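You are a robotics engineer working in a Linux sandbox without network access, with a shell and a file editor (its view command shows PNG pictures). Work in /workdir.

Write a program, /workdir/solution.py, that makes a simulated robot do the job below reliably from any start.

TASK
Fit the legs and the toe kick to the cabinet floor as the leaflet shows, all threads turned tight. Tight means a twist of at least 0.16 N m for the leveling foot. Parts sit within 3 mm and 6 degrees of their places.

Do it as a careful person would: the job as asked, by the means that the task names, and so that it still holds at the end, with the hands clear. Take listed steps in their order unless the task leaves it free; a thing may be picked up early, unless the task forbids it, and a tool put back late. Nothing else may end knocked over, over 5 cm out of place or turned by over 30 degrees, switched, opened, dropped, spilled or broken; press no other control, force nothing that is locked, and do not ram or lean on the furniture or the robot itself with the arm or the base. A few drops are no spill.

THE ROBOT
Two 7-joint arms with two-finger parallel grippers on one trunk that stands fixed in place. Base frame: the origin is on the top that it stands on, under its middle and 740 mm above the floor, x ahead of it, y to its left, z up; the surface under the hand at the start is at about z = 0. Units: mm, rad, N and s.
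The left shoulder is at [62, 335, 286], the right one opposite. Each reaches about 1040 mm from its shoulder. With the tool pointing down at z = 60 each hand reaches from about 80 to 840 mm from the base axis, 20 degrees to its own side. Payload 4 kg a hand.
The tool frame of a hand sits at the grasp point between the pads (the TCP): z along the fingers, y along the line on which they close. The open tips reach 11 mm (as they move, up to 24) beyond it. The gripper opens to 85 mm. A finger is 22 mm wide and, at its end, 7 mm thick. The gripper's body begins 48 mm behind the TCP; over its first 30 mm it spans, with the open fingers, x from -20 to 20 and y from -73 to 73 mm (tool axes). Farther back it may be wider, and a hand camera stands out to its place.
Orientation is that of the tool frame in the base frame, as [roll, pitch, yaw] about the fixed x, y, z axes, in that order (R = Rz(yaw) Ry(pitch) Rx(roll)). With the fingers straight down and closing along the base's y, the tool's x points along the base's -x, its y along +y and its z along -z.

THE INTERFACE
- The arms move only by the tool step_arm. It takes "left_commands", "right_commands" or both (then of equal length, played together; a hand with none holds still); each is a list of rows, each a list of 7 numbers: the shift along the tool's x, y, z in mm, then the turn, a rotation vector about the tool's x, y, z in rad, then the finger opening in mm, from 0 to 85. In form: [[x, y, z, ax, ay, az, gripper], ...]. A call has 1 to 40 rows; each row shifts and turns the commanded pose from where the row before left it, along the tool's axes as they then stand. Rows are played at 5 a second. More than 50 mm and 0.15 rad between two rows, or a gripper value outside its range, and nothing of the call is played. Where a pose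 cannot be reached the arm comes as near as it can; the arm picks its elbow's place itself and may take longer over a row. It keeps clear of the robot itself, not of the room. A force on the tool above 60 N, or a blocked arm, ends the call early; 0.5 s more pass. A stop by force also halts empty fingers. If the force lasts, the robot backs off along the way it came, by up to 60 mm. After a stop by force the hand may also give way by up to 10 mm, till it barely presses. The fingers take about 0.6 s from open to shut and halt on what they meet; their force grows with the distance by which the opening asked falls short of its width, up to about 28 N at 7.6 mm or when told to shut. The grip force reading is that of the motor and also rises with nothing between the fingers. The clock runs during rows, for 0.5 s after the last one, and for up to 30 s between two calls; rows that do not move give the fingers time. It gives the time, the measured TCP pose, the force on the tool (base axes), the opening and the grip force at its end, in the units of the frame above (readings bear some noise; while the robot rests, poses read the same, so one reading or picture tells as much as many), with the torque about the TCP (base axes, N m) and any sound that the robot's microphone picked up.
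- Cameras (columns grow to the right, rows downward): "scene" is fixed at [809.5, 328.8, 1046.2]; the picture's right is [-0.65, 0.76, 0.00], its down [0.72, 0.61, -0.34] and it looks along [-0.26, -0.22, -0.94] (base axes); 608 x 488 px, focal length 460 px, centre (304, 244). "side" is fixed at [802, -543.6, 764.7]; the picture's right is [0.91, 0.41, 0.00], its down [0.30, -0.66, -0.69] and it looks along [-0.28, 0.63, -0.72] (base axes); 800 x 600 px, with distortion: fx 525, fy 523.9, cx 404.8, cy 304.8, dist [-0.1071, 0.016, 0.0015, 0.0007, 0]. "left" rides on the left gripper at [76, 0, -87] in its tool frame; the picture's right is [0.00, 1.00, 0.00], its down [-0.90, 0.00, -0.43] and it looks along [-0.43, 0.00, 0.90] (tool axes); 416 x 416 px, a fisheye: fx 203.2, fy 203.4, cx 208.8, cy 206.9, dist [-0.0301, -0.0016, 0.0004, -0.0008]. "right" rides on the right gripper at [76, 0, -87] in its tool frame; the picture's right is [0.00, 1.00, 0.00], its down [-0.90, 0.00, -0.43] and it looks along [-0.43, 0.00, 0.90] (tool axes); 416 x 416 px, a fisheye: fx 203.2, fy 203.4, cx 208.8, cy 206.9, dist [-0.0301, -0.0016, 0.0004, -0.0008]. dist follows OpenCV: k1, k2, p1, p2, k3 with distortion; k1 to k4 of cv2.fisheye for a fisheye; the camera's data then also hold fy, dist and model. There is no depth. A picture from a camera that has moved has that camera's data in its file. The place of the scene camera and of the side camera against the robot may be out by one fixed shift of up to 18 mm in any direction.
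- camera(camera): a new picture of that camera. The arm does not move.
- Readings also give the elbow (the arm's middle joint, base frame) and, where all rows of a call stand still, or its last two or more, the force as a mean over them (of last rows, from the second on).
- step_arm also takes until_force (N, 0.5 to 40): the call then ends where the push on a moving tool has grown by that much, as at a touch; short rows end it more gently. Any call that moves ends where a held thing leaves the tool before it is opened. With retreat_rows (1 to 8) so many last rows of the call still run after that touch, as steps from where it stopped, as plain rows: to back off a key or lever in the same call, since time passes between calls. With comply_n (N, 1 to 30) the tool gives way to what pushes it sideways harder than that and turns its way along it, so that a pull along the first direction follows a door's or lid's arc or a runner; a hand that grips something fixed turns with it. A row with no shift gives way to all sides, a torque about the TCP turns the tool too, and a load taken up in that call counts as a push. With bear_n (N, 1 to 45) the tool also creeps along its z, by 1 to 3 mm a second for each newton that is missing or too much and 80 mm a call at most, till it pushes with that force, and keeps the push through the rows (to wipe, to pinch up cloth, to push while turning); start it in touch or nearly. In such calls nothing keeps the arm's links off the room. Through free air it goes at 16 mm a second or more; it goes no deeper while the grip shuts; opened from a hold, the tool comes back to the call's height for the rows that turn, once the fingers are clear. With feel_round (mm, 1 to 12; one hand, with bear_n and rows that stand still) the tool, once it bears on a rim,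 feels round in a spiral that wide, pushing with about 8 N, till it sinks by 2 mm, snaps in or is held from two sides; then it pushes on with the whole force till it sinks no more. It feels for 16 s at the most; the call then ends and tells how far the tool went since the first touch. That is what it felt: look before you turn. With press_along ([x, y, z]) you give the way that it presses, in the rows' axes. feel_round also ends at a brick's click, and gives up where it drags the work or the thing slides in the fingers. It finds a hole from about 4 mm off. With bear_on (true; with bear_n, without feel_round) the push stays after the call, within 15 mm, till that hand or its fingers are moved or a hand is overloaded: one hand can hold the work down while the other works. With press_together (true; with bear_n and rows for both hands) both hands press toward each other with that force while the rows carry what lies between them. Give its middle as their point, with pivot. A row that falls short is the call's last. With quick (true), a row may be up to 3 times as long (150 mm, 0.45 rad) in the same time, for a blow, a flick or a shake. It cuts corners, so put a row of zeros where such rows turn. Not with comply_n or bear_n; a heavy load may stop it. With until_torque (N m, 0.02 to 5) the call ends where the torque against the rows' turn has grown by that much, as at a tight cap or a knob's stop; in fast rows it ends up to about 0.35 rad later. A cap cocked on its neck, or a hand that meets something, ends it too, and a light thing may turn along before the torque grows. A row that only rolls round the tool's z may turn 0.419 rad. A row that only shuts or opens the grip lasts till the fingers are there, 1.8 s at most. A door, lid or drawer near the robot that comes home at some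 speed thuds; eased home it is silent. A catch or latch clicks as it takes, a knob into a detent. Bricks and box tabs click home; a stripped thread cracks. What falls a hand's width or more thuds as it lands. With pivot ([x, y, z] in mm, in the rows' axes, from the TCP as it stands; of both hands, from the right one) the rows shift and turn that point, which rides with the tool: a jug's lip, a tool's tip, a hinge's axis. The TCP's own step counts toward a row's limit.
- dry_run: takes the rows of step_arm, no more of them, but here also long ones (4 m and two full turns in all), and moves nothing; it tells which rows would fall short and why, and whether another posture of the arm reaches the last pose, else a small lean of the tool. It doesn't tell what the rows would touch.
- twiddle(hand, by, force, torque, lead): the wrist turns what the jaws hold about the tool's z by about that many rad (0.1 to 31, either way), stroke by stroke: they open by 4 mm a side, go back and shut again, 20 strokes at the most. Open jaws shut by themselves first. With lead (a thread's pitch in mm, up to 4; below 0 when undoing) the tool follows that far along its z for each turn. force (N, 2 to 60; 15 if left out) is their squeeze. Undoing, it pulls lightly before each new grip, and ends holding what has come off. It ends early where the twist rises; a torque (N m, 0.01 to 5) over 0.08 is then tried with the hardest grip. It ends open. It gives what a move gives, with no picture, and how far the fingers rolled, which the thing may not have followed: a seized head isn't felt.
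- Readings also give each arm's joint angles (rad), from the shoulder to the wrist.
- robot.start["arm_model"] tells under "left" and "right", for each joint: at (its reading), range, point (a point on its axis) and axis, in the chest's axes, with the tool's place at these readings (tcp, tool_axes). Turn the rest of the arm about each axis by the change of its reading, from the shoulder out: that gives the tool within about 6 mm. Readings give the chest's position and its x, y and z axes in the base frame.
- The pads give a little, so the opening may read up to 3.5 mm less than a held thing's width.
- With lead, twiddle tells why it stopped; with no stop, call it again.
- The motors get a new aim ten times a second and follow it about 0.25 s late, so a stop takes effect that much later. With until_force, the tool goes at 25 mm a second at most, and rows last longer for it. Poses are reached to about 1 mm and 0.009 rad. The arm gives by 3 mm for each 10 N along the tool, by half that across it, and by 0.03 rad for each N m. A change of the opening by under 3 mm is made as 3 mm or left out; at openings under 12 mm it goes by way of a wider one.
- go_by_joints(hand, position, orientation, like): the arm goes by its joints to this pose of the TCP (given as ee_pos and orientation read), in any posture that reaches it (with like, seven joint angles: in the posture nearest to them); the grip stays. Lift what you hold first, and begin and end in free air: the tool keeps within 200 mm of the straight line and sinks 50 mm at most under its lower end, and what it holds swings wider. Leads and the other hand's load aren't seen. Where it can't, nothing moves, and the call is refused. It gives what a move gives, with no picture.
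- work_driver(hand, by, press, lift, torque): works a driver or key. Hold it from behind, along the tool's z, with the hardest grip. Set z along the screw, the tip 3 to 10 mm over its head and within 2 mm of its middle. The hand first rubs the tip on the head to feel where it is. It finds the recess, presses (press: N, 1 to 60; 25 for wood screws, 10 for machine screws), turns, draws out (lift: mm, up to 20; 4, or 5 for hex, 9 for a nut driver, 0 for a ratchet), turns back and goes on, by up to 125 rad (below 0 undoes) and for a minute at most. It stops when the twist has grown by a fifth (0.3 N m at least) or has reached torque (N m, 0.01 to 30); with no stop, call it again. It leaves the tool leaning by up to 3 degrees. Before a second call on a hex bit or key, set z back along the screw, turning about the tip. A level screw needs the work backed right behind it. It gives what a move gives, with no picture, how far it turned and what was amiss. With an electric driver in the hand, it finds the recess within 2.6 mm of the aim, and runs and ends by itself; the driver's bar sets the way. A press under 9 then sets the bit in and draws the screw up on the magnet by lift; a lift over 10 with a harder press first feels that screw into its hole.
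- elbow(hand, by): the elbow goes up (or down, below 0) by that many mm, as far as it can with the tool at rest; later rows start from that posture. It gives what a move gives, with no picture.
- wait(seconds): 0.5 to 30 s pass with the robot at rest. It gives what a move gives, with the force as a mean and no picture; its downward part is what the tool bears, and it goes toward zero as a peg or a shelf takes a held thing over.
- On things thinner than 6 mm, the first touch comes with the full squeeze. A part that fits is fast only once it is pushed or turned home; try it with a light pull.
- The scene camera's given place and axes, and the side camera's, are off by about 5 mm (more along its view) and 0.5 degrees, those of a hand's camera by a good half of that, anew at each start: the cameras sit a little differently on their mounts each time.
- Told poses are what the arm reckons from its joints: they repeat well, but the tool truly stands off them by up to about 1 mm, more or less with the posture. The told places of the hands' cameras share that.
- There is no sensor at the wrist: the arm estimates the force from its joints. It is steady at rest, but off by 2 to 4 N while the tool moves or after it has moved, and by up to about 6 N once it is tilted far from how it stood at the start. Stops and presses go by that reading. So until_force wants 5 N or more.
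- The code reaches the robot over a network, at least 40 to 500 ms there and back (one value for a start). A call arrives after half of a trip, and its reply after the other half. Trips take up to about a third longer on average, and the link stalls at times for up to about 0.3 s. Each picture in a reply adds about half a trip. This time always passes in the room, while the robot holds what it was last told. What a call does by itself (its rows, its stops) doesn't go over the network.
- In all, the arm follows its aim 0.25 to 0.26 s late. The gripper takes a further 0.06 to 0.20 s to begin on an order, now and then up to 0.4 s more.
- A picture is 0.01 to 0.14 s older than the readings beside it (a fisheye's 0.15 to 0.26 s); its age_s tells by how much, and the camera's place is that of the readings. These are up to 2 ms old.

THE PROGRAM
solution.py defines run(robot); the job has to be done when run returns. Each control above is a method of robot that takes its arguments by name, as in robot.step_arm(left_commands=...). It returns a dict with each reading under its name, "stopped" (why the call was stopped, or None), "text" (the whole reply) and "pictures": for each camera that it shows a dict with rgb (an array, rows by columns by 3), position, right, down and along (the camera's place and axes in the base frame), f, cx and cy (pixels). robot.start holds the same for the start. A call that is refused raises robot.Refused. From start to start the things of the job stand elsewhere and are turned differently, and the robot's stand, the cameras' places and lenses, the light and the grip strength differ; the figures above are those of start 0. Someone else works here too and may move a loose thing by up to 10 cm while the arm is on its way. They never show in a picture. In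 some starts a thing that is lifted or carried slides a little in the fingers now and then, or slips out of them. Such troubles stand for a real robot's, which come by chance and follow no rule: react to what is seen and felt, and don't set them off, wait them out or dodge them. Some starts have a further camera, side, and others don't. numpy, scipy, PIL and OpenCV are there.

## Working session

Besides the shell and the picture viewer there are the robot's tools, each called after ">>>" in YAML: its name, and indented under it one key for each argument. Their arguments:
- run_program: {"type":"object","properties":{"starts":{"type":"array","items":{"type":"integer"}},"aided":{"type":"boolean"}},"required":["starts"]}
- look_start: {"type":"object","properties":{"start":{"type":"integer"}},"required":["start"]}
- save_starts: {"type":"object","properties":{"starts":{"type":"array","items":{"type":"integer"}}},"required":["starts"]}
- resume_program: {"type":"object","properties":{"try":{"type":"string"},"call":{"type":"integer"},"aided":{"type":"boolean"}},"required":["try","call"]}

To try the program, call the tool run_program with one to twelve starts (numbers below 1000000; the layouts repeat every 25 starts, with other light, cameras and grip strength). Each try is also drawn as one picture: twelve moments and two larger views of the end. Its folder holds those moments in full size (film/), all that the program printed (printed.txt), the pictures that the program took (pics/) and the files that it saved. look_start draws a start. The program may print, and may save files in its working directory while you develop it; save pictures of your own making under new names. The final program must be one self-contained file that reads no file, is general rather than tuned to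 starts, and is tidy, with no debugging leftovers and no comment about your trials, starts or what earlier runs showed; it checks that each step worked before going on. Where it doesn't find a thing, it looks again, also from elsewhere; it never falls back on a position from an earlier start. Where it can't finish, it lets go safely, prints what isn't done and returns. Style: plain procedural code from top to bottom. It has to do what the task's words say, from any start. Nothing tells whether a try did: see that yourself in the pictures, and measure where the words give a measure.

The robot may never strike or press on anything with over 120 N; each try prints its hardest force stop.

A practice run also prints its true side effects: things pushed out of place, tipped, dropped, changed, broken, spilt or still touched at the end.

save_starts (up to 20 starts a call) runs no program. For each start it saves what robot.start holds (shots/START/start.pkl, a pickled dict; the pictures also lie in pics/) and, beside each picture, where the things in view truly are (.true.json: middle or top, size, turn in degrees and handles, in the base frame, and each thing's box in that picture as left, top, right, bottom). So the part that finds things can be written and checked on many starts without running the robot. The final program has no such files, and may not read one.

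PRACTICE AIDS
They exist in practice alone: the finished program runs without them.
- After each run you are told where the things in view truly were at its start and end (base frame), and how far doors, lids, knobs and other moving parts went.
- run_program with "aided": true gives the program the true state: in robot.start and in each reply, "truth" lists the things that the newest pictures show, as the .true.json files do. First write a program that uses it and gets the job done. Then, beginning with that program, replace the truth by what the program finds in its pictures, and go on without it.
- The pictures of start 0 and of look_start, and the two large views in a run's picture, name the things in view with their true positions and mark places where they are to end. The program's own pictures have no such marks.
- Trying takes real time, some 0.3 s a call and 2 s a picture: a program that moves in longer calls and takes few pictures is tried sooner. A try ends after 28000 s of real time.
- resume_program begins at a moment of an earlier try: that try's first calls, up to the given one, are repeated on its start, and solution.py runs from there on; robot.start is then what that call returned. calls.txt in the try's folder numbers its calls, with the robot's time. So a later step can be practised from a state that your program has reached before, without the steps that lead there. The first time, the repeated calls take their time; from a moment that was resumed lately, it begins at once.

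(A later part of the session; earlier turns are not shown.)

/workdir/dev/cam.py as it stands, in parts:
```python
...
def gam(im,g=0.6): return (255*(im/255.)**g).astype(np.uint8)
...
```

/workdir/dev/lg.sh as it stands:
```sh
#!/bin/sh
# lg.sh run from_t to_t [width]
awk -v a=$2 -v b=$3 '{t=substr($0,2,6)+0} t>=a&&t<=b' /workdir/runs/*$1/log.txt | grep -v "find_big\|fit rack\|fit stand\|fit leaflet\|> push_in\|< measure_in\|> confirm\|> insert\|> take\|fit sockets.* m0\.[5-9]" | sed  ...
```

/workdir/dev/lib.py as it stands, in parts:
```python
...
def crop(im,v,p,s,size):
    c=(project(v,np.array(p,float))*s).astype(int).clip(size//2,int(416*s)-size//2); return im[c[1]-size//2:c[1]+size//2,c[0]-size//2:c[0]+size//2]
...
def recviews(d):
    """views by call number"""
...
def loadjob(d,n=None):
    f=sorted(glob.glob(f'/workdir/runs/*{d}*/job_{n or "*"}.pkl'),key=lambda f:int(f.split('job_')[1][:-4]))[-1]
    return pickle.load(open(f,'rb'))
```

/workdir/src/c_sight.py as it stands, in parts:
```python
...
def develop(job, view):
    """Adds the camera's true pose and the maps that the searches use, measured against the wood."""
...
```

```bash
cd /workdir; grep -n "ring" runs/032_start133/log.txt | sed 's/  */ /g' | grep -v "> confirm\|> inspect\|> push_in\|> take\|> insert" | cut -c1-170 | head -40
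```

```text
25:[ 148.2 #64] identify [597. 393. 59.] ring(590.4 392.8 33.7|y0.3 t0.6) m0.86 p0.51 
26:[ 148.2 #64] identify [515. 393. 58.] ring(505.3 392.7 33.6|y-0.1 t0.4) m0.85 p0.47 
116:[ 343.2 #163] > fit_part ring 1
117:[ 343.2 #163] < choose ring 1 => [ring(590.4 392.8 33.7|y0.3 t0.6) plan<left w41 o65 cost0.3 lean0> True]
119:[ 356.9 #170] refine ring 2 (590.4 392.6 33.6|y0.2 t1.1) m0.91 d [ 0. -0.2 -0.1] 
120:[ 356.9 #170] < choose ring 1 => [ring(590.4 392.6 33.6|y0.2 t1.1) plan<left w41 o65 cost0.3 lean0> True]
122:[ 362.6 #173] fit ring 1 (590.6 392.5 33.6|y-0.1 t1.0) m0.88 d [ 0.2 -0.1 0. ] 
129:[ 384.7 #185] refine ring 2 (545.1 -108.0 190.5|y-0.6 t7.7) m0.12 d [ 2.1 0.9 -1.7] 
130:[ 384.7 #185] > search_near left ring(543.0 -108.8 192.2|y0.3 t0.2) [view view]
131:[ 399.2 #189] identify [691. 2. 31.] ring(702.0 15.4 -0.0|y-101.3 t1.5) m0.69 p0.39 
133:[ 399.2 #189] > fit_part ring 1
134:[ 399.2 #189] < choose ring 1 => [ring(505.3 392.7 33.6|y-0.1 t0.4) plan<left w41 o65 cost0.3 lean0> True]
136:[ 418.5 #195] refine ring 2 (505.1 392.1 33.4|y0.5 t0.9) m0.92 d [-0.2 -0.6 -0.3] 
137:[ 418.5 #195] < choose ring 1 => [ring(505.1 392.1 33.4|y0.5 t0.9) plan<left w41 o65 cost0.3 lean0> True]
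139:[ 421.4 #197] fit ring 1 (505.4 392.6 33.4|y0.1 t0.8) m0.90 d [0.3 0.5 0. ] 
142:[ 436.1 #205] refine held ring 1 (526.0 -131.1 143.3|y-4.6 t1.8) m0.81 d [-0.9 1.6 -0.5] 
143:[ 436.1 #205] < measure_in_hand left ring(526.9 -132.7 143.8|y0.7 t0.4) view => (526.0 -131.1 143.3|y-4.6 t1.8)
148:[ 442.3 #209] < lower left ring(526.0 -131.1 143.3|y-4.6 t1.8) (557.6 -130.2 99.0|y0.6 t0.0) 2 6 => 8.02
150:[ 447.9 #213] < lower left ring(557.9 -130.7 107.0|y0.5 t0.1) (556.8 -129.5 99.0|y0.6 t0.0) 2 6 => 8.01
152:[ 453.3 #217] < lower left ring(557.3 -129.0 107.0|y0.3 t0.4) (557.7 -131.8 99.0|y0.6 t0.0) 2 6 => 8.11
154:[ 458.7 #221] < lower left ring(558.1 -131.7 107.1|y0.6 t0.3) (558.7 -128.7 99.0|y0.6 t0.0) 2 6 => 8.22
155:[ 464.2 #225] < lower left ring(558.5 -129.4 107.2|y0.6 t0.1) (555.4 -130.6 99.0|y0.6 t0.0) 2 6 => -0.68
156:[ 467.6 #226] < lower left ring(555.3 -130.3 98.3|y0.6 t0.2) (556.2 -130.1 49.0|y0.6 t0.0) 4 9 => -0.08
157:[ 469.5 #227] < lower left ring(556.9 -130.5 48.9|y0.6 t0.1) (556.2 -130.1 38.0|y0.6 t0.0) 2 8 => 2.12
162:[ 472.6 #230] fit ring 1 (557.7 -129.7 41.6|y-0.8 t0.1) m0.67 d [-0.1 0.9 1.6] 
164:[ 472.6 #230] > fit_part ring 0
165:[ 472.6 #230] < choose ring 0 => [ring(702.0 15.4 -0.0|y-101.3 t1.5) plan<right w56 o80 cost2.3 lean10> True]
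167:[ 487.1 #237] refine ring 2 (701.1 11.6 -0.3|y-101.3 t0.3) m0.71 d [-0.9 -3.9 -0.2] 
168:[ 487.1 #237] < choose ring 0 => [ring(701.1 11.6 -0.3|y-101.3 t0.3) plan<left w41 o65 cost1.9 lean10> True]
170:[ 505.1 #244] refine ring 2 (701.7 14.9 -0.5|y-101.8 t1.0) m0.73 d [ 0.6 3.3 -0.2] 
171:[ 505.1 #244] < choose ring 0 => [ring(701.7 14.9 -0.5|y-101.8 t1.0) plan<right w56 o80 cost2.4 lean10> True]
173:[ 522.8 #251] refine ring 2 (701.2 11.8 -0.0|y-100.9 t0.5) m0.69 d [-0.6 -3.1 0.5] 
174:[ 522.8 #251] < choose ring 0 => [ring(701.2 11.8 -0.0|y-100.9 t0.5) plan<left w41 o65 cost1.7 lean10> True]
176:[ 542.4 #258] refine ring 2 (701.4 15.2 -0.4|y-101.9 t1.4) m0.73 d [ 0.2 3.5 -0.3] 
177:[ 542.4 #258] > fit_part ring 0
178:[ 542.4 #258] < choose ring 0 => [ring(701.4 15.2 -0.4|y-101.9 t1.4) plan<right w56 o80 cost2.3 lean10> True]
180:[ 560.1 #265] refine ring 2 (701.0 11.7 0.5|y-101.9 t0.2) m0.73 d [-0.4 -3.5 0.9] 
181:[ 560.1 #265] < choose ring 0 => [ring(701.0 11.7 0.5|y-101.9 t0.2) plan<left w41 o65 cost1.9 lean10> True]
183:[ 578.2 #272] refine ring 2 (701.9 15.2 -0.2|y-101.3 t0.5) m0.78 d [ 0.9 3.5 -0.7] 
184:[ 578.2 #272] < choose ring 0 => [ring(701.9 15.2 -0.2|y-101.3 t0.5) plan<left w41 o65 cost1.9 lean10> True]
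```

```bash
cd /workdir; dev/lg.sh 032_start133 578 640 170 | head -30; cd dev; cat > t45.py <<'E'
from lib import *
d='032_start133'
V=recviews(d); job=loadjob(d,64)
ims=[]
for n,p in ((168,(597,392,50)),(170,(597,392,50)),(173,(597,392,50)),(195,(512,392,50)),(235,(701,8,15)),(237,(701,8,15)),(242,(701,8,15)),(244,(701,8,15))):
    k=min(V,key=lambda m:abs(m-n)); v=develop(job,V[k])
    im=cv2.resize(gam(v['rgb'][...,::-1],0.7),None,fx=4,fy=4,interpolation=cv2.INTER_CUBIC)
    ims.append(crop(im,v,p,4,380))
cv2.imwrite('/workdir/v.png',np.vstack([np.hstack(ims[:4]),np.hstack(ims[4:])]))
E
python3 t45.py
```

```text
[578.2 #272] refine ring 2 (701.9 15.2 -0.2|y-101.3 t0.5) m0.78 d [0.9 3.5 -0.7] 
[578.2 #272] < choose ring 0 => [ring(701.9 15.2 -0.2|y-101.3 t0.5) plan<left w41 o65 cost1.9 lean10> True]
[590.8 #275] fit ring 1 (701.6 14.9 -0.3|y-101.1 t0.4) m0.78 d [-0.2 -0.3 -0.1] 
[598.9 #279] < take => True
[607.0 #282] refine held ring 1 (514.1 80.9 141.5|y1.6 t0.7) m0.62 d [1.7 1.1 -0.6] 
[607.0 #282] refine held ring 1 (514.2 81.0 141.4|y1.2 t0.5) m0.76 d [1.8 1.2 -0.7] 
[607.0 #282] fit tube 1 (555.2 80.1 17.5|y90.5 t0.2) m0.84 d [0. -0. 0.] 
[613.6 #286] lower 2 6 => 0.52
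[616.9 #287] lower 4 9 => -0.42
[618.8 #288] lower 2 8 => 1.75
[618.8 #288] < push_in => -0.25
[621.7 #290] < insert => True
[621.7 #291] fit ring 1 (556.0 79.7 40.3|y1.2 t0.3) m0.71 d [1.6 -0.5 0.3] 
[621.7 #291] < confirm => True
[621.7 #291] > fit_part foot 1
[621.7 #291] < choose foot 1 => [foot(660.2 328.7 4.2|y3.4 t8.8) plan<left w48 o72 cost0.9 lean10> True]
[621.7 #291] > inspect left foot(660.2 328.7 4.2|y3.4 t8.8)
[632.5 #297] refine foot 2 (658.9 329.1 5.6|y2.1 t15.2) m0.09 d [-1.3 0.4 1.4] 
[632.5 #297] > search_near left foot(660.2 328.7 4.2|y3.4 t8.8) [view view]
```

View /workdir/v.png

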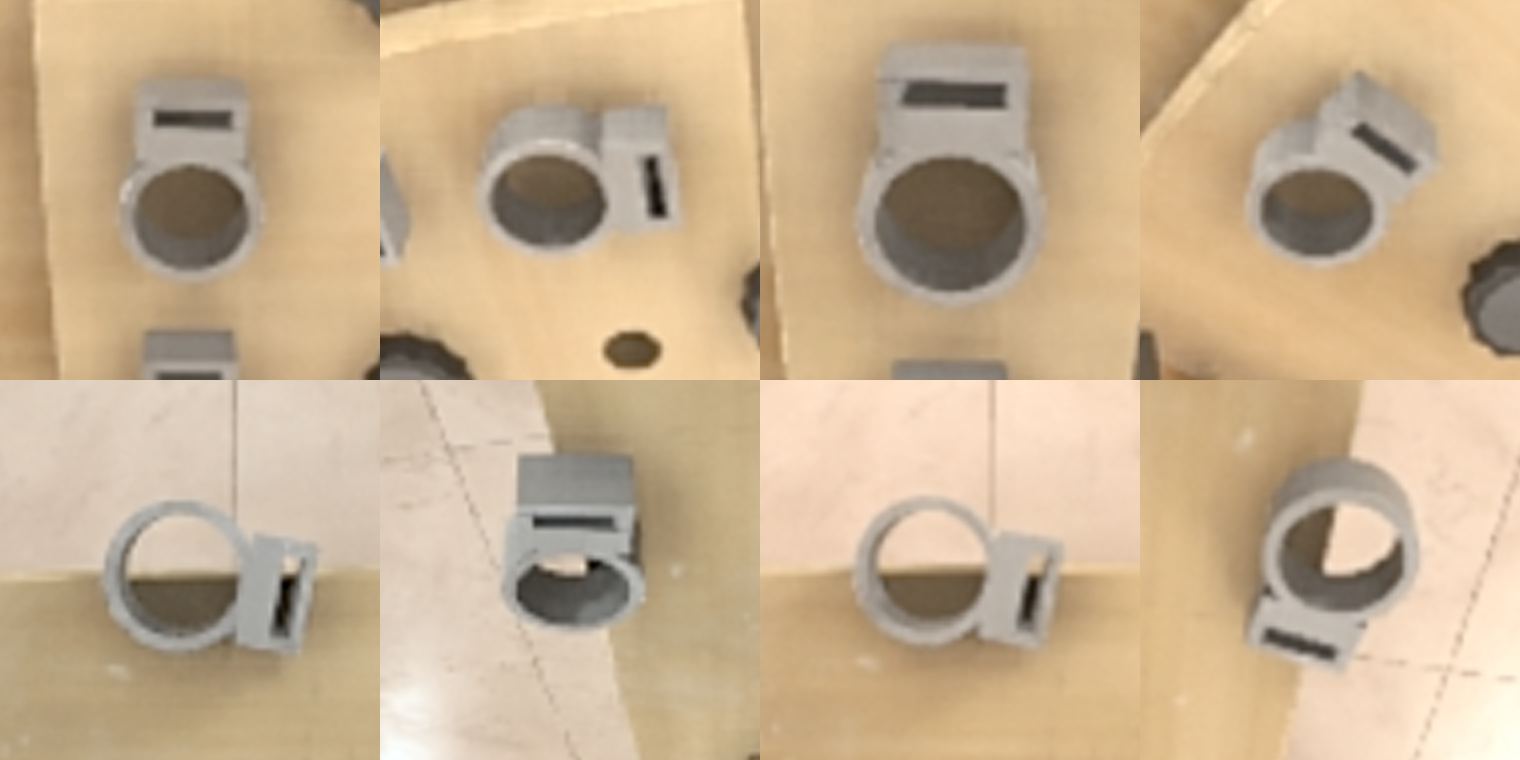

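```bash
cd /workdir; ls; wc -l src/*.py; cat mk.sh; cat dev/wrap.py | head -80
```

```text
dev
lst.py
m_scene.png
mk.sh
pics
runs
shots
solution.py
src
start0
v.png
v2.png
v3.png
  151 src/a_geometry.py
  111 src/b_things.py
  188 src/c_sight.py
  231 src/d_search.py
  120 src/e_motion.py
  258 src/f_plans.py
  233 src/g_looks.py
  522 src/h_job.py
 1814 total
#!/bin/sh
cd /workdir; cat src/[a-z]_*.py "$@" > solution.py; python3 -m pyflakes solution.py 2>/dev/null | head; python3 -c "import ast;ast.parse(open('/workdir/solution.py').read())"


# ======================================================================== development wrapper
import pickle as _pk, time as _tm, traceback as _tb
np.set_printoptions(precision=2, suppress=True, linewidth=200)
_NM={'cabinet floor':'floor','foot rack':'rack','leg stand':'stand','cabinet leg leaflet':'leaflet','toe kick board':'board','leg tube':'tube','leveling foot':'foot','toe kick ring':'ring'}
_S={'t':0,'truth':None,'depth':0,'n':0,'log':None,'rec':None,'job':None}
def _log(*a):
    _S['log'].write('[%6.1f #%d] '%(_S['t'],_S['n'])+'  '*_S['depth']+' '.join(str(x) for x in a)+'\n'); _S['log'].flush()
def _ps(P): return '(%.1f %.1f %.1f|y%.1f t%.1f)'%(*P[:3,3],yaw_of(P),tilt_of(P))
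def _vs_truth(kind,P):
    T=[o for o in (_S['truth'] or []) if _NM[o['name']]=={'sockets':'floor','hooks':'board','held ring':'ring'}.get(kind,kind)]
    if not T: return ''
    m=apply(P,SHAPES[{'sockets':'floor','hooks':'board','held ring':'ring'}.get(kind,kind)]['middle']); o=min(T,key=lambda o:np.linalg.norm(m-o['centre'])); per={'tube':90,'foot':30}.get(kind,360)
    return ' err%s dyaw %.1f truetilt %s'%((m-o['centre']).round(1),(yaw_of(P)+90-o['yaw']+per/2)%per-per/2,o.get('tilt'))
def _fmt(x):
    if isinstance(x,np.ndarray) and x.shape==(4,4): return _ps(x)
    if isinstance(x,dict):
        if 'robot' in x: _S['job']=x; return ''
        if 'grip' in x: return 'plan<%s w%.0f o%.0f cost%.1f lean%.0f>'%(x['hand'],x['width'],x['opening'],x['cost'],180-tilt_of(x['grip']))
        if 'kind' in x: return x['kind']+_ps(x['pose'])+(' m%.2f p%.2f'%(x['matched'],x['purity']) if 'matched' in x and _S.get('infit')==0 and _S.pop('full',0) else '')
        if 'rgb' in x: return 'view'
    if isinstance(x,(list,tuple)): return '['+' '.join(_fmt(y) for y in x)+']' if len(x)<5 else '[%d]'%len(x)
    if isinstance(x,(float,np.floating)): return '%.2f'%x
    if callable(x): return 'fn'
    return str(x) if not isinstance(x,np.ndarray) or x.size<8 else 'arr'
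def _trace(name,enter=True):
    f=globals()[name]
    def g(*a,**k):
        s=' '.join(_fmt(x) for x in a)
        if enter: _log('>',name,s)
        _S['depth']+=1
        try: r=f(*a,**k)
        finally: _S['depth']-=1
        if not enter or r is not None: _log('<',name,'' if enter else s,'=>',_fmt(r))
        return r
    globals()[name]=g
def _tracefit(name):
    f=globals()[name]
    def g(kind,pose,views,*a,**k):
        _S['infit']=_S.get('infit',0)+1
        try: r=f(kind,pose,views,*a,**k)
        finally: _S['infit']-=1
        if not _S['infit']: _log(name,kind,len(views),_ps(r[0]),'m%.2f'%r[1],'d',(r[0]-pose)[:3,3].round(1),_vs_truth(kind,r[0]))
        return r
    globals()[name]=g
def _traceid():
    f=identify
    def g(place,kinds,*a):
        _S['infit']=_S.get('infit',0)+1
        try: r=f(place,kinds,*a)
        finally: _S['infit']-=1
        _S['full']=1; _log('identify',place.round(),_fmt(r),_vs_truth(r['kind'],r['pose']) if r else ''); return r
    globals()['identify']=g
for _n in ('survey','search_near','inspect','take','insert','push_in','confirm','lay_down','set_down','tighten','hang_board','fit_part','calibrate_cameras','shove','press_home','search_legs'): _trace(_n)
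for _n in ('lower','push_home','measure_in_hand','choose','calibrate','find_big'): _trace(_n,False)
_tracefit('fit'); _tracefit('refine'); _traceid()
_travel=travel
def travel(job,hand,goal,*a,**k):
    r=_travel(job,hand,goal,*a,**k)
    if r: _log('TRAVEL FAILED',hand,_ps(goal),r)
    return r
class _Robot:
    def __init__(s,r): s.r=r; s.start=r.start; s.Refused=r.Refused; _pk.dump(r.start,_S['rec'])
    def __getattr__(s,name):
        def call(**k):
            _S['n']+=1
            try: r=getattr(s.r,name)(**k)
            except s.Refused as e:
                _log('REFUSED',name,e); _pk.dump((name,k,str(e)),_S['rec']); raise
            _pk.dump((name,k,r),_S['rec']); _S['rec'].flush()
            if name=='camera': _S['truth']=r.get('truth')
            t0=_S['t']; _S['t']=r.get('time',_S['t'])
            if name!='camera':
                h=k.get('hand') or ('left' if 'left_commands' in k else 'right')
                extra=[l for l in r['text'].split('\n') if l and not l.startswith(('left_','right_','chest','time','left joints','right joints'))]
                opts={a:b for a,b in k.items() if a in('until_force','feel_round','bear_n','by')}
                if r['stopped'] or extra or 'feel_round' in k or _S.get('verbose'):
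                    extra=[l.split('; the commanded')[0].replace('the force on the tool changed by as much as was asked','TOUCH') for l in extra]; _log('  *',name,h,opts,'p',np.array(r[h+'_ee_pos']),'F',np.array(r[h+'_force']),'w',r[h+'_grip_width'],'dt%.1f'%(_S['t']-t0),*extra)
            return r
```

```bash
cd /workdir; sed -n 1,520p src/h_job.py
```

```text
# ---------------------------------------------------------------- handling the parts

HEAVIEST_PART = 7       # in N, with the error of the force reading


def settle(job, hand, goal):
    """A straight move that is corrected till the tool stands where it should."""
    for _ in range(3):
        stop = move(job, hand, goal, step=15)
        if stop or np.linalg.norm((tool_pose(job, hand) - goal)[:3, 3]) < 0.5:
            return stop
    return None


def holds(job, plan):
    return abs(job["last"][plan["hand"] + "_grip_width"] - plan["width"] + 0.5) < 4


def loaded(job, hand):
    """Whether the fingers are shut on anything."""
    return job["opening"][hand] == 0 and job["last"][hand + "_grip_width"] > 4


def pose_in_hand(job, hand, part):
    part["pose"] = tool_pose(job, hand) @ part["held"]
    return part["pose"]


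def let_go(job, hand, opening):
    set_fingers(job, hand, opening)
    return move(job, hand, backed(tool_pose(job, hand), APPROACH), step=15)


def grip(job, part, plan):
    """Looks at a part once more and shuts the fingers on it. False if they do not hold it."""
    hand, kind = plan["hand"], part["kind"]
    if travel(job, hand, backed(part["pose"] @ plan["grip"], APPROACH), plan["opening"]):
        return False
    slack = (1.5, 1.5, 0.3, 0.05, 0.05, 0.3) if kind == "board" else (1.5, 1.5, 0.3, 0.5, 0.5, 2)
    pose, matched = fit(kind, part["pose"], [look(job, hand)], slack, others(job, part))
    if matched < 0.35:
        return False
    tool = pose @ plan["grip"]
    if move(job, hand, backed(tool, 35), step=15) or move(job, hand, tool, step=4, until_force=12):
        move(job, hand, backed(tool, APPROACH), step=15)
        return False
    if np.linalg.norm((tool_pose(job, hand) - tool)[:3, 3]) > 1:
        move(job, hand, tool)
    miss = (inverse(tool) @ tool_pose(job, hand))[:3, 3]
    part["held"] = frame(-miss * (1, 0, 1)) @ inverse(plan["grip"])      # the pads centre it
    part["touched"] = True
    set_fingers(job, hand, 0)
    if not holds(job, plan):
        let_go(job, hand, plan["opening"])
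        return False
    return True


def take(job, part, plan):
    """Grips a part and lifts it. False if the hand does not hold it, and it alone, afterwards."""
    hand = plan["hand"]
    if not grip(job, part, plan):
        return False
    down = tool_pose(job, hand)
    move(job, hand, shifted(down, Z * 80), step=12)
    if holds(job, plan) and job["last"][hand + "_force"][2] < -HEAVIEST_PART:
        move(job, hand, down, step=4)
        pose_in_hand(job, hand, part)
        let_go(job, hand, plan["opening"])
        return False
    pose_in_hand(job, hand, part)
    return holds(job, plan)


def measure_in_hand(job, hand, part, view):
    """Updates how the part sits between the fingers; it may have slid or tipped in them."""
    between_pads, expected = view["tool"] @ frame((0, 0, 10)), pose_in_hand(job, hand, part)
    close = (1.5, 0.7, 1.5, 0.7, 1.5, 5), between_pads, (4, 4, 3, 2.5, 2.5)
    wide = (5, 0.7, 8, 0.7, 10, 7), between_pads, (14, 8, 5, 3, 2.5)
    ways = [view["tool"][:3, 2]] + [-Z] * int(view["tool"][2, 2] > -0.98)
    guesses = [(expected, close), (expected, wide)]
    guesses += [(shifted(expected, way * drop), search)
                for drop, search in ((5, close), (10, close), (12, wide)) for way in ways]
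    guesses += [(between_pads @ turned(Y, tip) @ inverse(between_pads) @ expected, wide) for tip in (16, -16)]
    tries = []
    for guess, search in guesses:
        pose, matched = refine("held ring" if part["kind"] == "ring" else part["kind"], guess, [view],
                               others(job, part), *search)
        tries.append((matched + 0.06 * (not tries), pose))
        if matched > 0.75:
            break
    matched, pose = max(tries, key=lambda tried: tried[0])
    if part["kind"] == "tube" and unit((view["camera"] - pose)[:3, 3]) @ pose[:3, 2] > 0.935:
        pose = turned_like(pose, expected)      # seen from behind, the barrel hides the tenon
    if matched > 0.45:
        part["held"] = inverse(view["tool"]) @ pose
    return pose_in_hand(job, hand, part)


def sight_target(job, part, plan, goal):
    """Carries the part over its goal (floor's frame) and measures both. False if that fails."""
    hand = plan["hand"]
    for _ in range(2):
        hover = hover_over(job["floor"]["pose"] @ goal @ inverse(part["held"]), part["kind"])
        stop = travel(job, hand, hover, load=part)
        pose_in_hand(job, hand, part)
        if stop or not holds(job, plan):
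            return None
        view = look(job, hand)
        if part["kind"] != "board":
            measure_in_hand(job, hand, part, view)
        if follow_floor(job, hand, view, part):
            return view
    return None


def lower(job, hand, part, pose, step, force):
    """Lowers the held part towards a pose, till it touches. Returns how far short of it it stays."""
    move(job, hand, pose @ inverse(part["held"]), step=step, until_force=force)
    return pose_in_hand(job, hand, part)[2, 3] - pose[2, 3]


def find_mouth(job, hand, part, mouth):
    """Leads the held part into the mouth of its place. Returns whether it has gone in.

    Rubbing round would tip a ring in the fingers and rock a tube, so rings and feet dab round first.
    """
    for count in range(9 if part["kind"] in ("ring", "foot") else 1):
        aim = shifted(mouth, apply(turned(Z, 137.5 * count), 1.1 * np.sqrt(count) * X))
        if settle(job, hand, shifted(aim, Z * 5) @ inverse(part["held"])):
            return False
        if lower(job, hand, part, shifted(aim, -Z * 9), 2, 6) < (3.5 if part["kind"] == "tube" else 5):
            return True
    if part["kind"] != "ring":
        tool = tool_pose(job, hand)
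        play(job, hand, [tool] * 10, bear_n=10, feel_round=3, press_along=(-tool[2, :3]).tolist())
    return pose_in_hand(job, hand, part)[2, 3] < mouth[2, 3] - 2.5


def push_in(job, hand, part, mouth, seat):
    """Pushes the held part through the mouth of its place. Returns how far over its seat it ends."""
    if find_mouth(job, hand, part, mouth):
        felt = turned_like(shifted(seat, (part["pose"] - mouth)[:3, 3] * (0.5, 0.5, 0)), part["pose"])
        for _ in range(3):
            if part["pose"][2, 3] > seat[2, 3] + 12:
                lower(job, hand, part, shifted(felt, Z * 9), 4, 9)
            if lower(job, hand, part, shifted(felt, -Z * 2), 2, 8) < 4 or part["kind"] == "foot":
                break
    return pose_in_hand(job, hand, part)[2, 3] - seat[2, 3]


def insert(job, part, plan, socket):
    """Fits the held tube, ring or foot and lets go. If it fails, the hand may still hold the part."""
    hand, kind = plan["hand"], part["kind"]
    goal = inverse(job["floor"]["pose"]) @ plan["goal"]
    for twist in (0, 0, 6, -6, 12, -12) if kind == "tube" else (0, 0, 2, -2):
        view = sight_target(job, part, plan, goal)
        if view is None:
            return False
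        seat = job["floor"]["pose"] @ goal
        if kind != "ring":
            period = 90 if kind == "tube" else 1
            seat = seat @ turned(Z, period * round(yaw_of(inverse(seat) @ part["pose"]) / period))
        seat = seat @ turned(Z, twist)
        mouth = shifted(seat, Z * TRAVEL_IN[kind])
        if kind != "tube":
            tube = fitted(job, "tube", socket)
            tube["pose"], matched = fit("tube", tube["pose"], [view], (0.5, 0.5, 0.3, 1.5, 1.5, 0.01),
                                        others(job, tube), frame(apply(tube["pose"], (0, 0, 11))),
                                        (7, 5, 3, 2.5, 2.5))
            if matched < 0.4 and not tube.get("rechecked"):
                tube["doubted"] = True
                return False
            mouth[:2, 3] = apply(tube["pose"], (0, 0, TUBE_LENGTH))[:2]
            seat[:2, 3] = apply(tube["pose"], (0, 0, seat[2, 3] - PANEL_TOP))[:2]
        height = push_in(job, hand, part, mouth, seat)
        if not holds(job, plan):
            return False
        if height < TRAVEL_IN[kind] - 7:        # if it sticks, a pull would lift what it sticks in
            part["pose"], part["socket"] = seat, socket
            let_go(job, hand, plan["release"])
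            return True
        move(job, hand, shifted(tool_pose(job, hand), Z * (mouth[2, 3] + 25 - part["pose"][2, 3])), step=6)
    return False


def half_in(job, part, socket):
    """Whether a part is well on its way into its seat, and can be pushed home from there."""
    offset = inverse(seat_of(job, part["kind"], socket)) @ part["pose"]
    return (np.linalg.norm(offset[:2, 3]) < 6 and offset[2, 3] < TRAVEL_IN[part["kind"]] * 2 / 3
            and tilt_of(offset) < 25 and (part["kind"] != "ring" or abs(yaw_of(offset)) < 70))


def press_home(job, part, plan, socket):
    """Pushes the gripped part down into its seat and lets go; a ring's lug is first turned over its place."""
    hand, seat = plan["hand"], seat_of(job, part["kind"], socket)
    seat[:2, 3] = pose_in_hand(job, hand, part)[:2, 3]
    if part["kind"] == "ring":
        over = shifted(seat, Z * max(8, part["pose"][2, 3] - SOCKET_TOP))
        play(job, hand, [pose @ inverse(part["held"]) for pose in line(part["pose"], over, 2)], until_force=12)
    else:
        seat = turned_like(seat, part["pose"])
    lower(job, hand, part, shifted(seat, -Z * 2), 2, 10)
    part["pose"], part["socket"] = seat, socket
    let_go(job, hand, plan["release"])
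    return True


def in_seat(job, part, socket):
    kind = part["kind"]
    offset = inverse(seat_of(job, kind, socket)) @ shifted(part["pose"], Z * THREAD * part.get("tight", 0))
    return (np.linalg.norm(apply(offset, MARKS[kind]) - MARKS[kind], axis=1).max() < 3.5
            and tilt_of(offset) < 5 and (kind != "ring" or abs(yaw_of(offset)) < 6))


def confirm(job, hand, part, views=()):
    """Whether a fitted part is seen in its seat; looks from elsewhere in doubt."""
    kind, views = part["kind"], list(views)
    for count in (1, 2, 3):
        if len(views) < count:
            views = look_at(job, hand, apply(part["pose"], MARKS[kind][count % len(MARKS[kind])]), views, part)
        if len(views) < len(MARKS[kind]):
            continue
        check_floor(job, views)
        slack = (1.5, 1.5, 1, 0.5, 0.2, 2) if kind == "board" else (1.5, 1.5, 3, 1.5, 1.5, 4)
        pose, matched = fit(kind, part["pose"], views, slack, others(job, part), reaches=(7, 5, 3, 2.5, 2.5))
        if matched > 0.4:
            part["pose"] = pose
            if in_seat(job, part, part["socket"]):
                return True
    return False


def set_down(job, part, plan, goal):
    """Lowers the held part onto what is under the goal, or under the hand if it cannot get there."""
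    hand = plan["hand"]
    above = shifted(goal, Z * 70) @ inverse(part["held"])
    if travel(job, hand, above, load=part) or move(job, hand, shifted(above, -Z * 40), step=15):
        goal = shifted(pose_in_hand(job, hand, part), -Z * part["pose"][2, 3])
    if loaded(job, hand):
        lower(job, hand, part, shifted(goal, -Z * 10), 3, 7)
    let_go(job, hand, plan["opening"])


def lay_down(job, part, plan):
    """Sets the held part down at the plan's goal. If it fails, the hand may still hold the part."""
    hand = plan["hand"]
    stop = travel(job, hand, shifted(plan["goal"], Z * 70) @ inverse(part["held"]), load=part)
    pose_in_hand(job, hand, part)
    if stop or not holds(job, plan):
        return False
    measure_in_hand(job, hand, part, look(job, hand))
    if lower(job, hand, part, shifted(plan["goal"], -Z * 10), 4, 7) > 20:
        move(job, hand, shifted(tool_pose(job, hand), Z * 60), step=12)
        return False
    let_go(job, hand, plan["release"])
    return True


def tighten(job, foot):
    """Screws a foot that stands in its bore in, and notes whether it ends tight and at its depth."""
    tools = np.array([pointing_down(foot["pose"][:3, 3] + (0, 0, 46), heading) for heading in range(0, 360, 15)])
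    costs = {hand: strain(job["arms"][hand], backed(tools, APPROACH))
             + np.abs(posture(job["arms"][hand], tools)[:, 6]) / 10 for hand in HANDS}
    hand = min(HANDS, key=lambda hand: costs[hand].min() - 0.3 * (hand == foot["seen by"]))
    work_with(job, hand)
    tool = tools[costs[hand].argmin()]
    if travel(job, hand, backed(tool, APPROACH), 70):
        return
    view = look(job, hand)
    if not follow_floor(job, hand, view):
        return
    foot["pose"], matched = refine("foot", foot["pose"], [view], others(job, foot), (3, 3, 1, 1, 1, 12))
    if matched < 0.4:
        foot["doubted"] = True
        return
    tool[:3, 3] = apply(foot["pose"], (0, 0, 35)) + (0, 0, 11)
    if move(job, hand, backed(tool, 25), step=15) or move(job, hand, tool, step=4, until_force=12):
        move(job, hand, backed(tool, APPROACH), step=15)
        return
    settle(job, hand, tool)
    for _ in range(3):
        stop = order(job, "twiddle", hand=hand, by=25, force=20, torque=0.25, lead=4)
        tight = "rose to the torque" in job["last"]["text"]
        if tight or stop:
            break
    foot["pose"] = shifted(foot["pose"], Z * (tool_pose(job, hand) - tool)[2, 3])
    let_go(job, hand, 70)
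    foot["tight"] = tight
    foot["tight"] = tight and confirm(job, hand, foot, [look(job, hand)])


def slots_of(job):
    return np.array([apply(fitted(job, "ring", socket)["pose"], SLOT) for socket in (0, 1)])


def stand_board(job, board, plan):
    """Stands the held board on the panel before the rings, which levels it, and measures it there
    against the ring that the camera sees. Returns that ring's socket, or None."""
    hand, front = plan["hand"], seat_of(job, "board", 0) @ frame((12, 0, 0))
    for height in (pose_in_hand(job, hand, board)[2, 3] - PANEL_TOP, 30):
        if move(job, hand, shifted(front, Z * height) @ inverse(board["held"]), step=12):
            return None
    if lower(job, hand, board, shifted(front, -Z * 12), 2, 6) > 35 or not holds(job, plan):
        return None
    view = look(job, hand)
    level = frame((*board["pose"][:2, 3], PANEL_TOP)) @ turned(Z, yaw_of(board["pose"]))
    level = fit("board", level, [view], (0.7, 0.01, 0.5, 0.05, 0.1, 0.3), others(job, board),
                level @ frame((0, 0, 70)))[0]
    tries = [fit("hooks", level @ frame((0, along, 0)), [view], (0.01, 3, 0.01, 0.01, 0.01, 0.01),
                 others(job, board) + [{"kind": "slab", "pose": level}], level)
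             for along in (0, -5, 5, -10, 10)]
    board["pose"] = tries[np.argmax([matched for _, matched in tries] + 0.1 * np.eye(len(tries))[0])][0]
    board["held"] = inverse(view["tool"]) @ board["pose"]
    socket = np.linalg.norm(slots_of(job) - view["camera"][:3, 3], axis=1).argmin()
    ring = fitted(job, "ring", socket)
    pose, matched = fit("ring", ring["pose"], [view], (1, 1, 0.1, 0.1, 0.1, 1), others(job, ring))
    if matched > 0.3:
        shift_floor(job, shifted(job["floor"]["pose"], apply(pose, SLOT) - slots_of(job)[socket]))
    return socket


def push_home(job, hand, board, seat):
    """Pushes the hooked board down, and returns how far over its seat it ends.

    It is drawn outward meanwhile, and turned if need be, so that the hooks' plates pass the lugs.
    """
    move(job, hand, seat @ frame((2, 0, 5)) @ inverse(board["held"]), step=1, until_force=12)
    for twist in (0, -0.45, 0.9, -0.45):
        if twist:
            over = at_height(board["pose"], PANEL_TOP + 8) @ turned(Z, twist)
            move(job, hand, over @ inverse(board["held"]), step=2, until_force=12)
        height = lower(job, hand, board, at_height(pose_in_hand(job, hand, board), PANEL_TOP - 2), 2, 8) - 2
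        if height < 0.65:
            break
    move(job, hand, shifted(tool_pose(job, hand), -2 * seat[:3, 0]))
    return height


def hang_board(job, board, plan):
    """Hooks the held board into the rings and lets go. If it fails, the hand may still hold it."""
    hand = plan["hand"]
    if sight_target(job, board, plan, inverse(job["floor"]["pose"]) @ plan["goal"]) is None:
        return False
    for twist in (0, 0.3, -0.3, 0.6, -0.6, 0):
        socket = stand_board(job, board, plan)
        if socket is None:
            break
        slots = slots_of(job)
        along = slots[0] - slots[1]
        heading = np.degrees(np.arctan2(-along[0], along[1]))
        tongue = (-13.7, np.linalg.norm(along) / 2 * (1 - 2 * socket), 0)
        seat = frame((*slots[socket, :2], PANEL_TOP)) @ turned(Z, heading + twist) @ frame(np.negative(tongue))
        move(job, hand, shifted(tool_pose(job, hand), Z * (TONGUE + 7)), step=8)
        if find_mouth(job, hand, board, shifted(seat, Z * TONGUE)) and push_home(job, hand, board, seat) < 2.5:
            board["pose"], board["socket"] = seat, 0
            let_go(job, hand, plan["release"])
            return True
        move(job, hand, shifted(seat, Z * 32) @ inverse(board["held"]), step=5)
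    if holds(job, plan):
        move(job, hand, seat_of(job, "board", 0) @ frame((12, 0, 32)) @ inverse(board["held"]), step=12)
        move(job, hand, shifted(tool_pose(job, hand), Z * 110), step=15)
    return False


# ---------------------------------------------------------------- the job

ATTEMPTS = {"tube": 14, "ring": 14, "foot": 14, "tighten": 7, "board": 7, "search": 3}


def shove(job, part):
    """Pushes a part that no grip is free on into the open, and finds it again."""
    hand, tool, shift = next(shoves(job, part), (None, None, None))
    if hand is None:
        survey(job)
        return
    work_with(job, hand)
    if not travel(job, hand, backed(tool, APPROACH), 0):
        if not move(job, hand, tool, step=4, until_force=10):
            move(job, hand, shifted(tool, shift), step=3, until_force=10)
            move(job, hand, shifted(tool_pose(job, hand), -4 * unit(shift)))
        move(job, hand, backed(tool_pose(job, hand), APPROACH), step=15)
    set_fingers(job, hand, 40)
    part["touched"] = True
    search_near(job, hand, part)


def choose(job, kind, socket):
    """The loose part that is best taken next, its plan if any, and whether that ends in the seat.

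    A part that lies on the floor panel comes first, as it may be in the way.
    """
    parts = [part for part in loose(job, kind) if top_below([job["floor"]], middle_of(part))] or loose(job, kind)
    for stage, goal_lists in enumerate(zip(*(stages(job, part, socket) for part in parts))):
        options = []
        for part, goals in zip(parts, goal_lists):
            failures = part.get("failures", 0)
            ways = list(itertools.islice(plans(job, part, goals), 1 + 6 * (failures // 2))) if goals else []
            if ways:
                options.append((ways[-1]["cost"] + failures - 0.7 * ("seen by" in part), part, ways[-1]))
        if options:
            return (*min(options, key=lambda option: option[0])[1:], stage == 0)
    return parts[job["random"].integers(len(parts))], None, False


def bring(job, part, plan, socket):
    """Brings a part to its seat and lets go. If it fails, the hand may still hold the part."""
    if part["kind"] == "board":
        return take(job, part, plan) and hang_board(job, part, plan)
    if half_in(job, part, socket) and part.get("failures", 0) % 4 < 3:
        return grip(job, part, plan) and press_home(job, part, plan, socket)
    return take(job, part, plan) and insert(job, part, plan, socket)


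def rings_seated(job, hand):
    """Measures the rings, which the work on the feet may have shaken out of their seats."""
    rings = [fitted(job, "ring", socket) for socket in (0, 1)]
    for ring in rings:
        ring["doubted"] = not confirm(job, hand, ring) and not ring.pop("rechecked", False)
    return not any(ring["doubted"] for ring in rings)


def fit_part(job, kind, socket):
    """One attempt at bringing a part of this kind to its seat, or nearer to it."""
    for _ in range(4):
        part, plan, direct = choose(job, kind, socket)
        hand = plan["hand"] if plan else nearer_hand(part)
        if part.get("seen by") == hand:
            break
        inspect(job, hand, part)
        if not loose(job, kind):
            return
    else:
        return
    if plan is None:
        shove(job, part)
        return
    origin = part["pose"]
    work_with(job, hand)
    if kind == "board" and not rings_seated(job, hand):
        return
    if direct and bring(job, part, plan, socket):
        if confirm(job, hand, part, [look(job, hand)]):
            return
        del part["socket"]
    if direct or not (take(job, part, plan) and lay_down(job, part, plan)):
        part["failures"] = part.get("failures", 0) + 1
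    if loaded(job, hand):
        set_down(job, part, plan, origin)
    elif job["opening"][hand] == 0:
        let_go(job, hand, plan["release"])
    inspect(job, hand, part)


def recheck(job):
    """Looks again at the fitted parts that are in doubt, and takes note of parts that fell into a seat."""
    for kind, count in NEEDED.items():
        for part in [part for part in job["things"] if part["kind"] == kind and part.pop("doubted", False)]:
            hand = nearer_hand(part)
            work_with(job, hand)
            part["rechecked"] = confirm(job, hand, part)
            if not part["rechecked"] and "tight" not in part:
                socket = part.pop("socket")
                for carried in ON_LEG if kind == "tube" else ():
                    (fitted(job, carried, socket) or {})["doubted"] = True
                inspect(job, hand, part)
        for part, socket in itertools.product(loose(job, kind), range(count)):
            if in_seat(job, part, socket) and not fitted(job, kind, socket):
                part["socket"], part["rechecked"] = socket, True


def open_steps(job):
    """What is still to do, in the leaflet's order; the socket farthest from the parts comes first."""
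    steps = []
    for kind, count in NEEDED.items():
        source = np.mean([middle_of(part) for part in loose(job, kind)] or [np.zeros(3)], axis=0)
        if kind == "foot":
            steps += [("tighten", part["socket"]) for part in job["things"]
                      if part["kind"] == "foot" and "socket" in part and not part.get("tight")]
        steps += sorted([(kind, socket) for socket in range(count) if not fitted(job, kind, socket)],
                        key=lambda step: -np.linalg.norm(seat_of(job, *step)[:3, 3] - source))
    return steps


def prepare(robot):
    """The job's state after the first survey."""
    floor = {"kind": "floor", "pose": frame((0, 0, -1000))}
    job = {"robot": robot, "last": robot.start, "opening": {hand: 85.0 for hand in HANDS},
           "arms": {hand: arm_of(robot.start, hand) for hand in HANDS}, "floor": floor,
           "mounts": {hand: np.eye(4) for hand in HANDS}, "wood": {}, "calibrated": False,
           "random": np.random.default_rng(0)}
    job["things"] = [floor] + [{"kind": "arm base", "pose": frame(arm["shoulder"] * (1, 1, 0))}
                               for arm in job["arms"].values()]
    for hand in HANDS:
        park(job, hand)
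    for _ in range(3):
        if missing_kinds(job) or not job["calibrated"]:
            survey(job)
    return job


def run(robot):
    job, attempts = prepare(robot), {}
    while job["calibrated"] and open_steps(job):
        kind, socket = open_steps(job)[0]
        action = kind if kind == "tighten" or loose(job, kind) else "search"
        count = attempts[action, kind, socket] = attempts.get((action, kind, socket), 0) + 1
        if count > ATTEMPTS[action]:
            break
        if action == "search" or count % 5 == 0:
            survey(job)
        elif action == "tighten":
            tighten(job, fitted(job, "foot", socket))
        else:
            fit_part(job, kind, socket)
        recheck(job)
    for hand in HANDS:
        park(job, hand)
```

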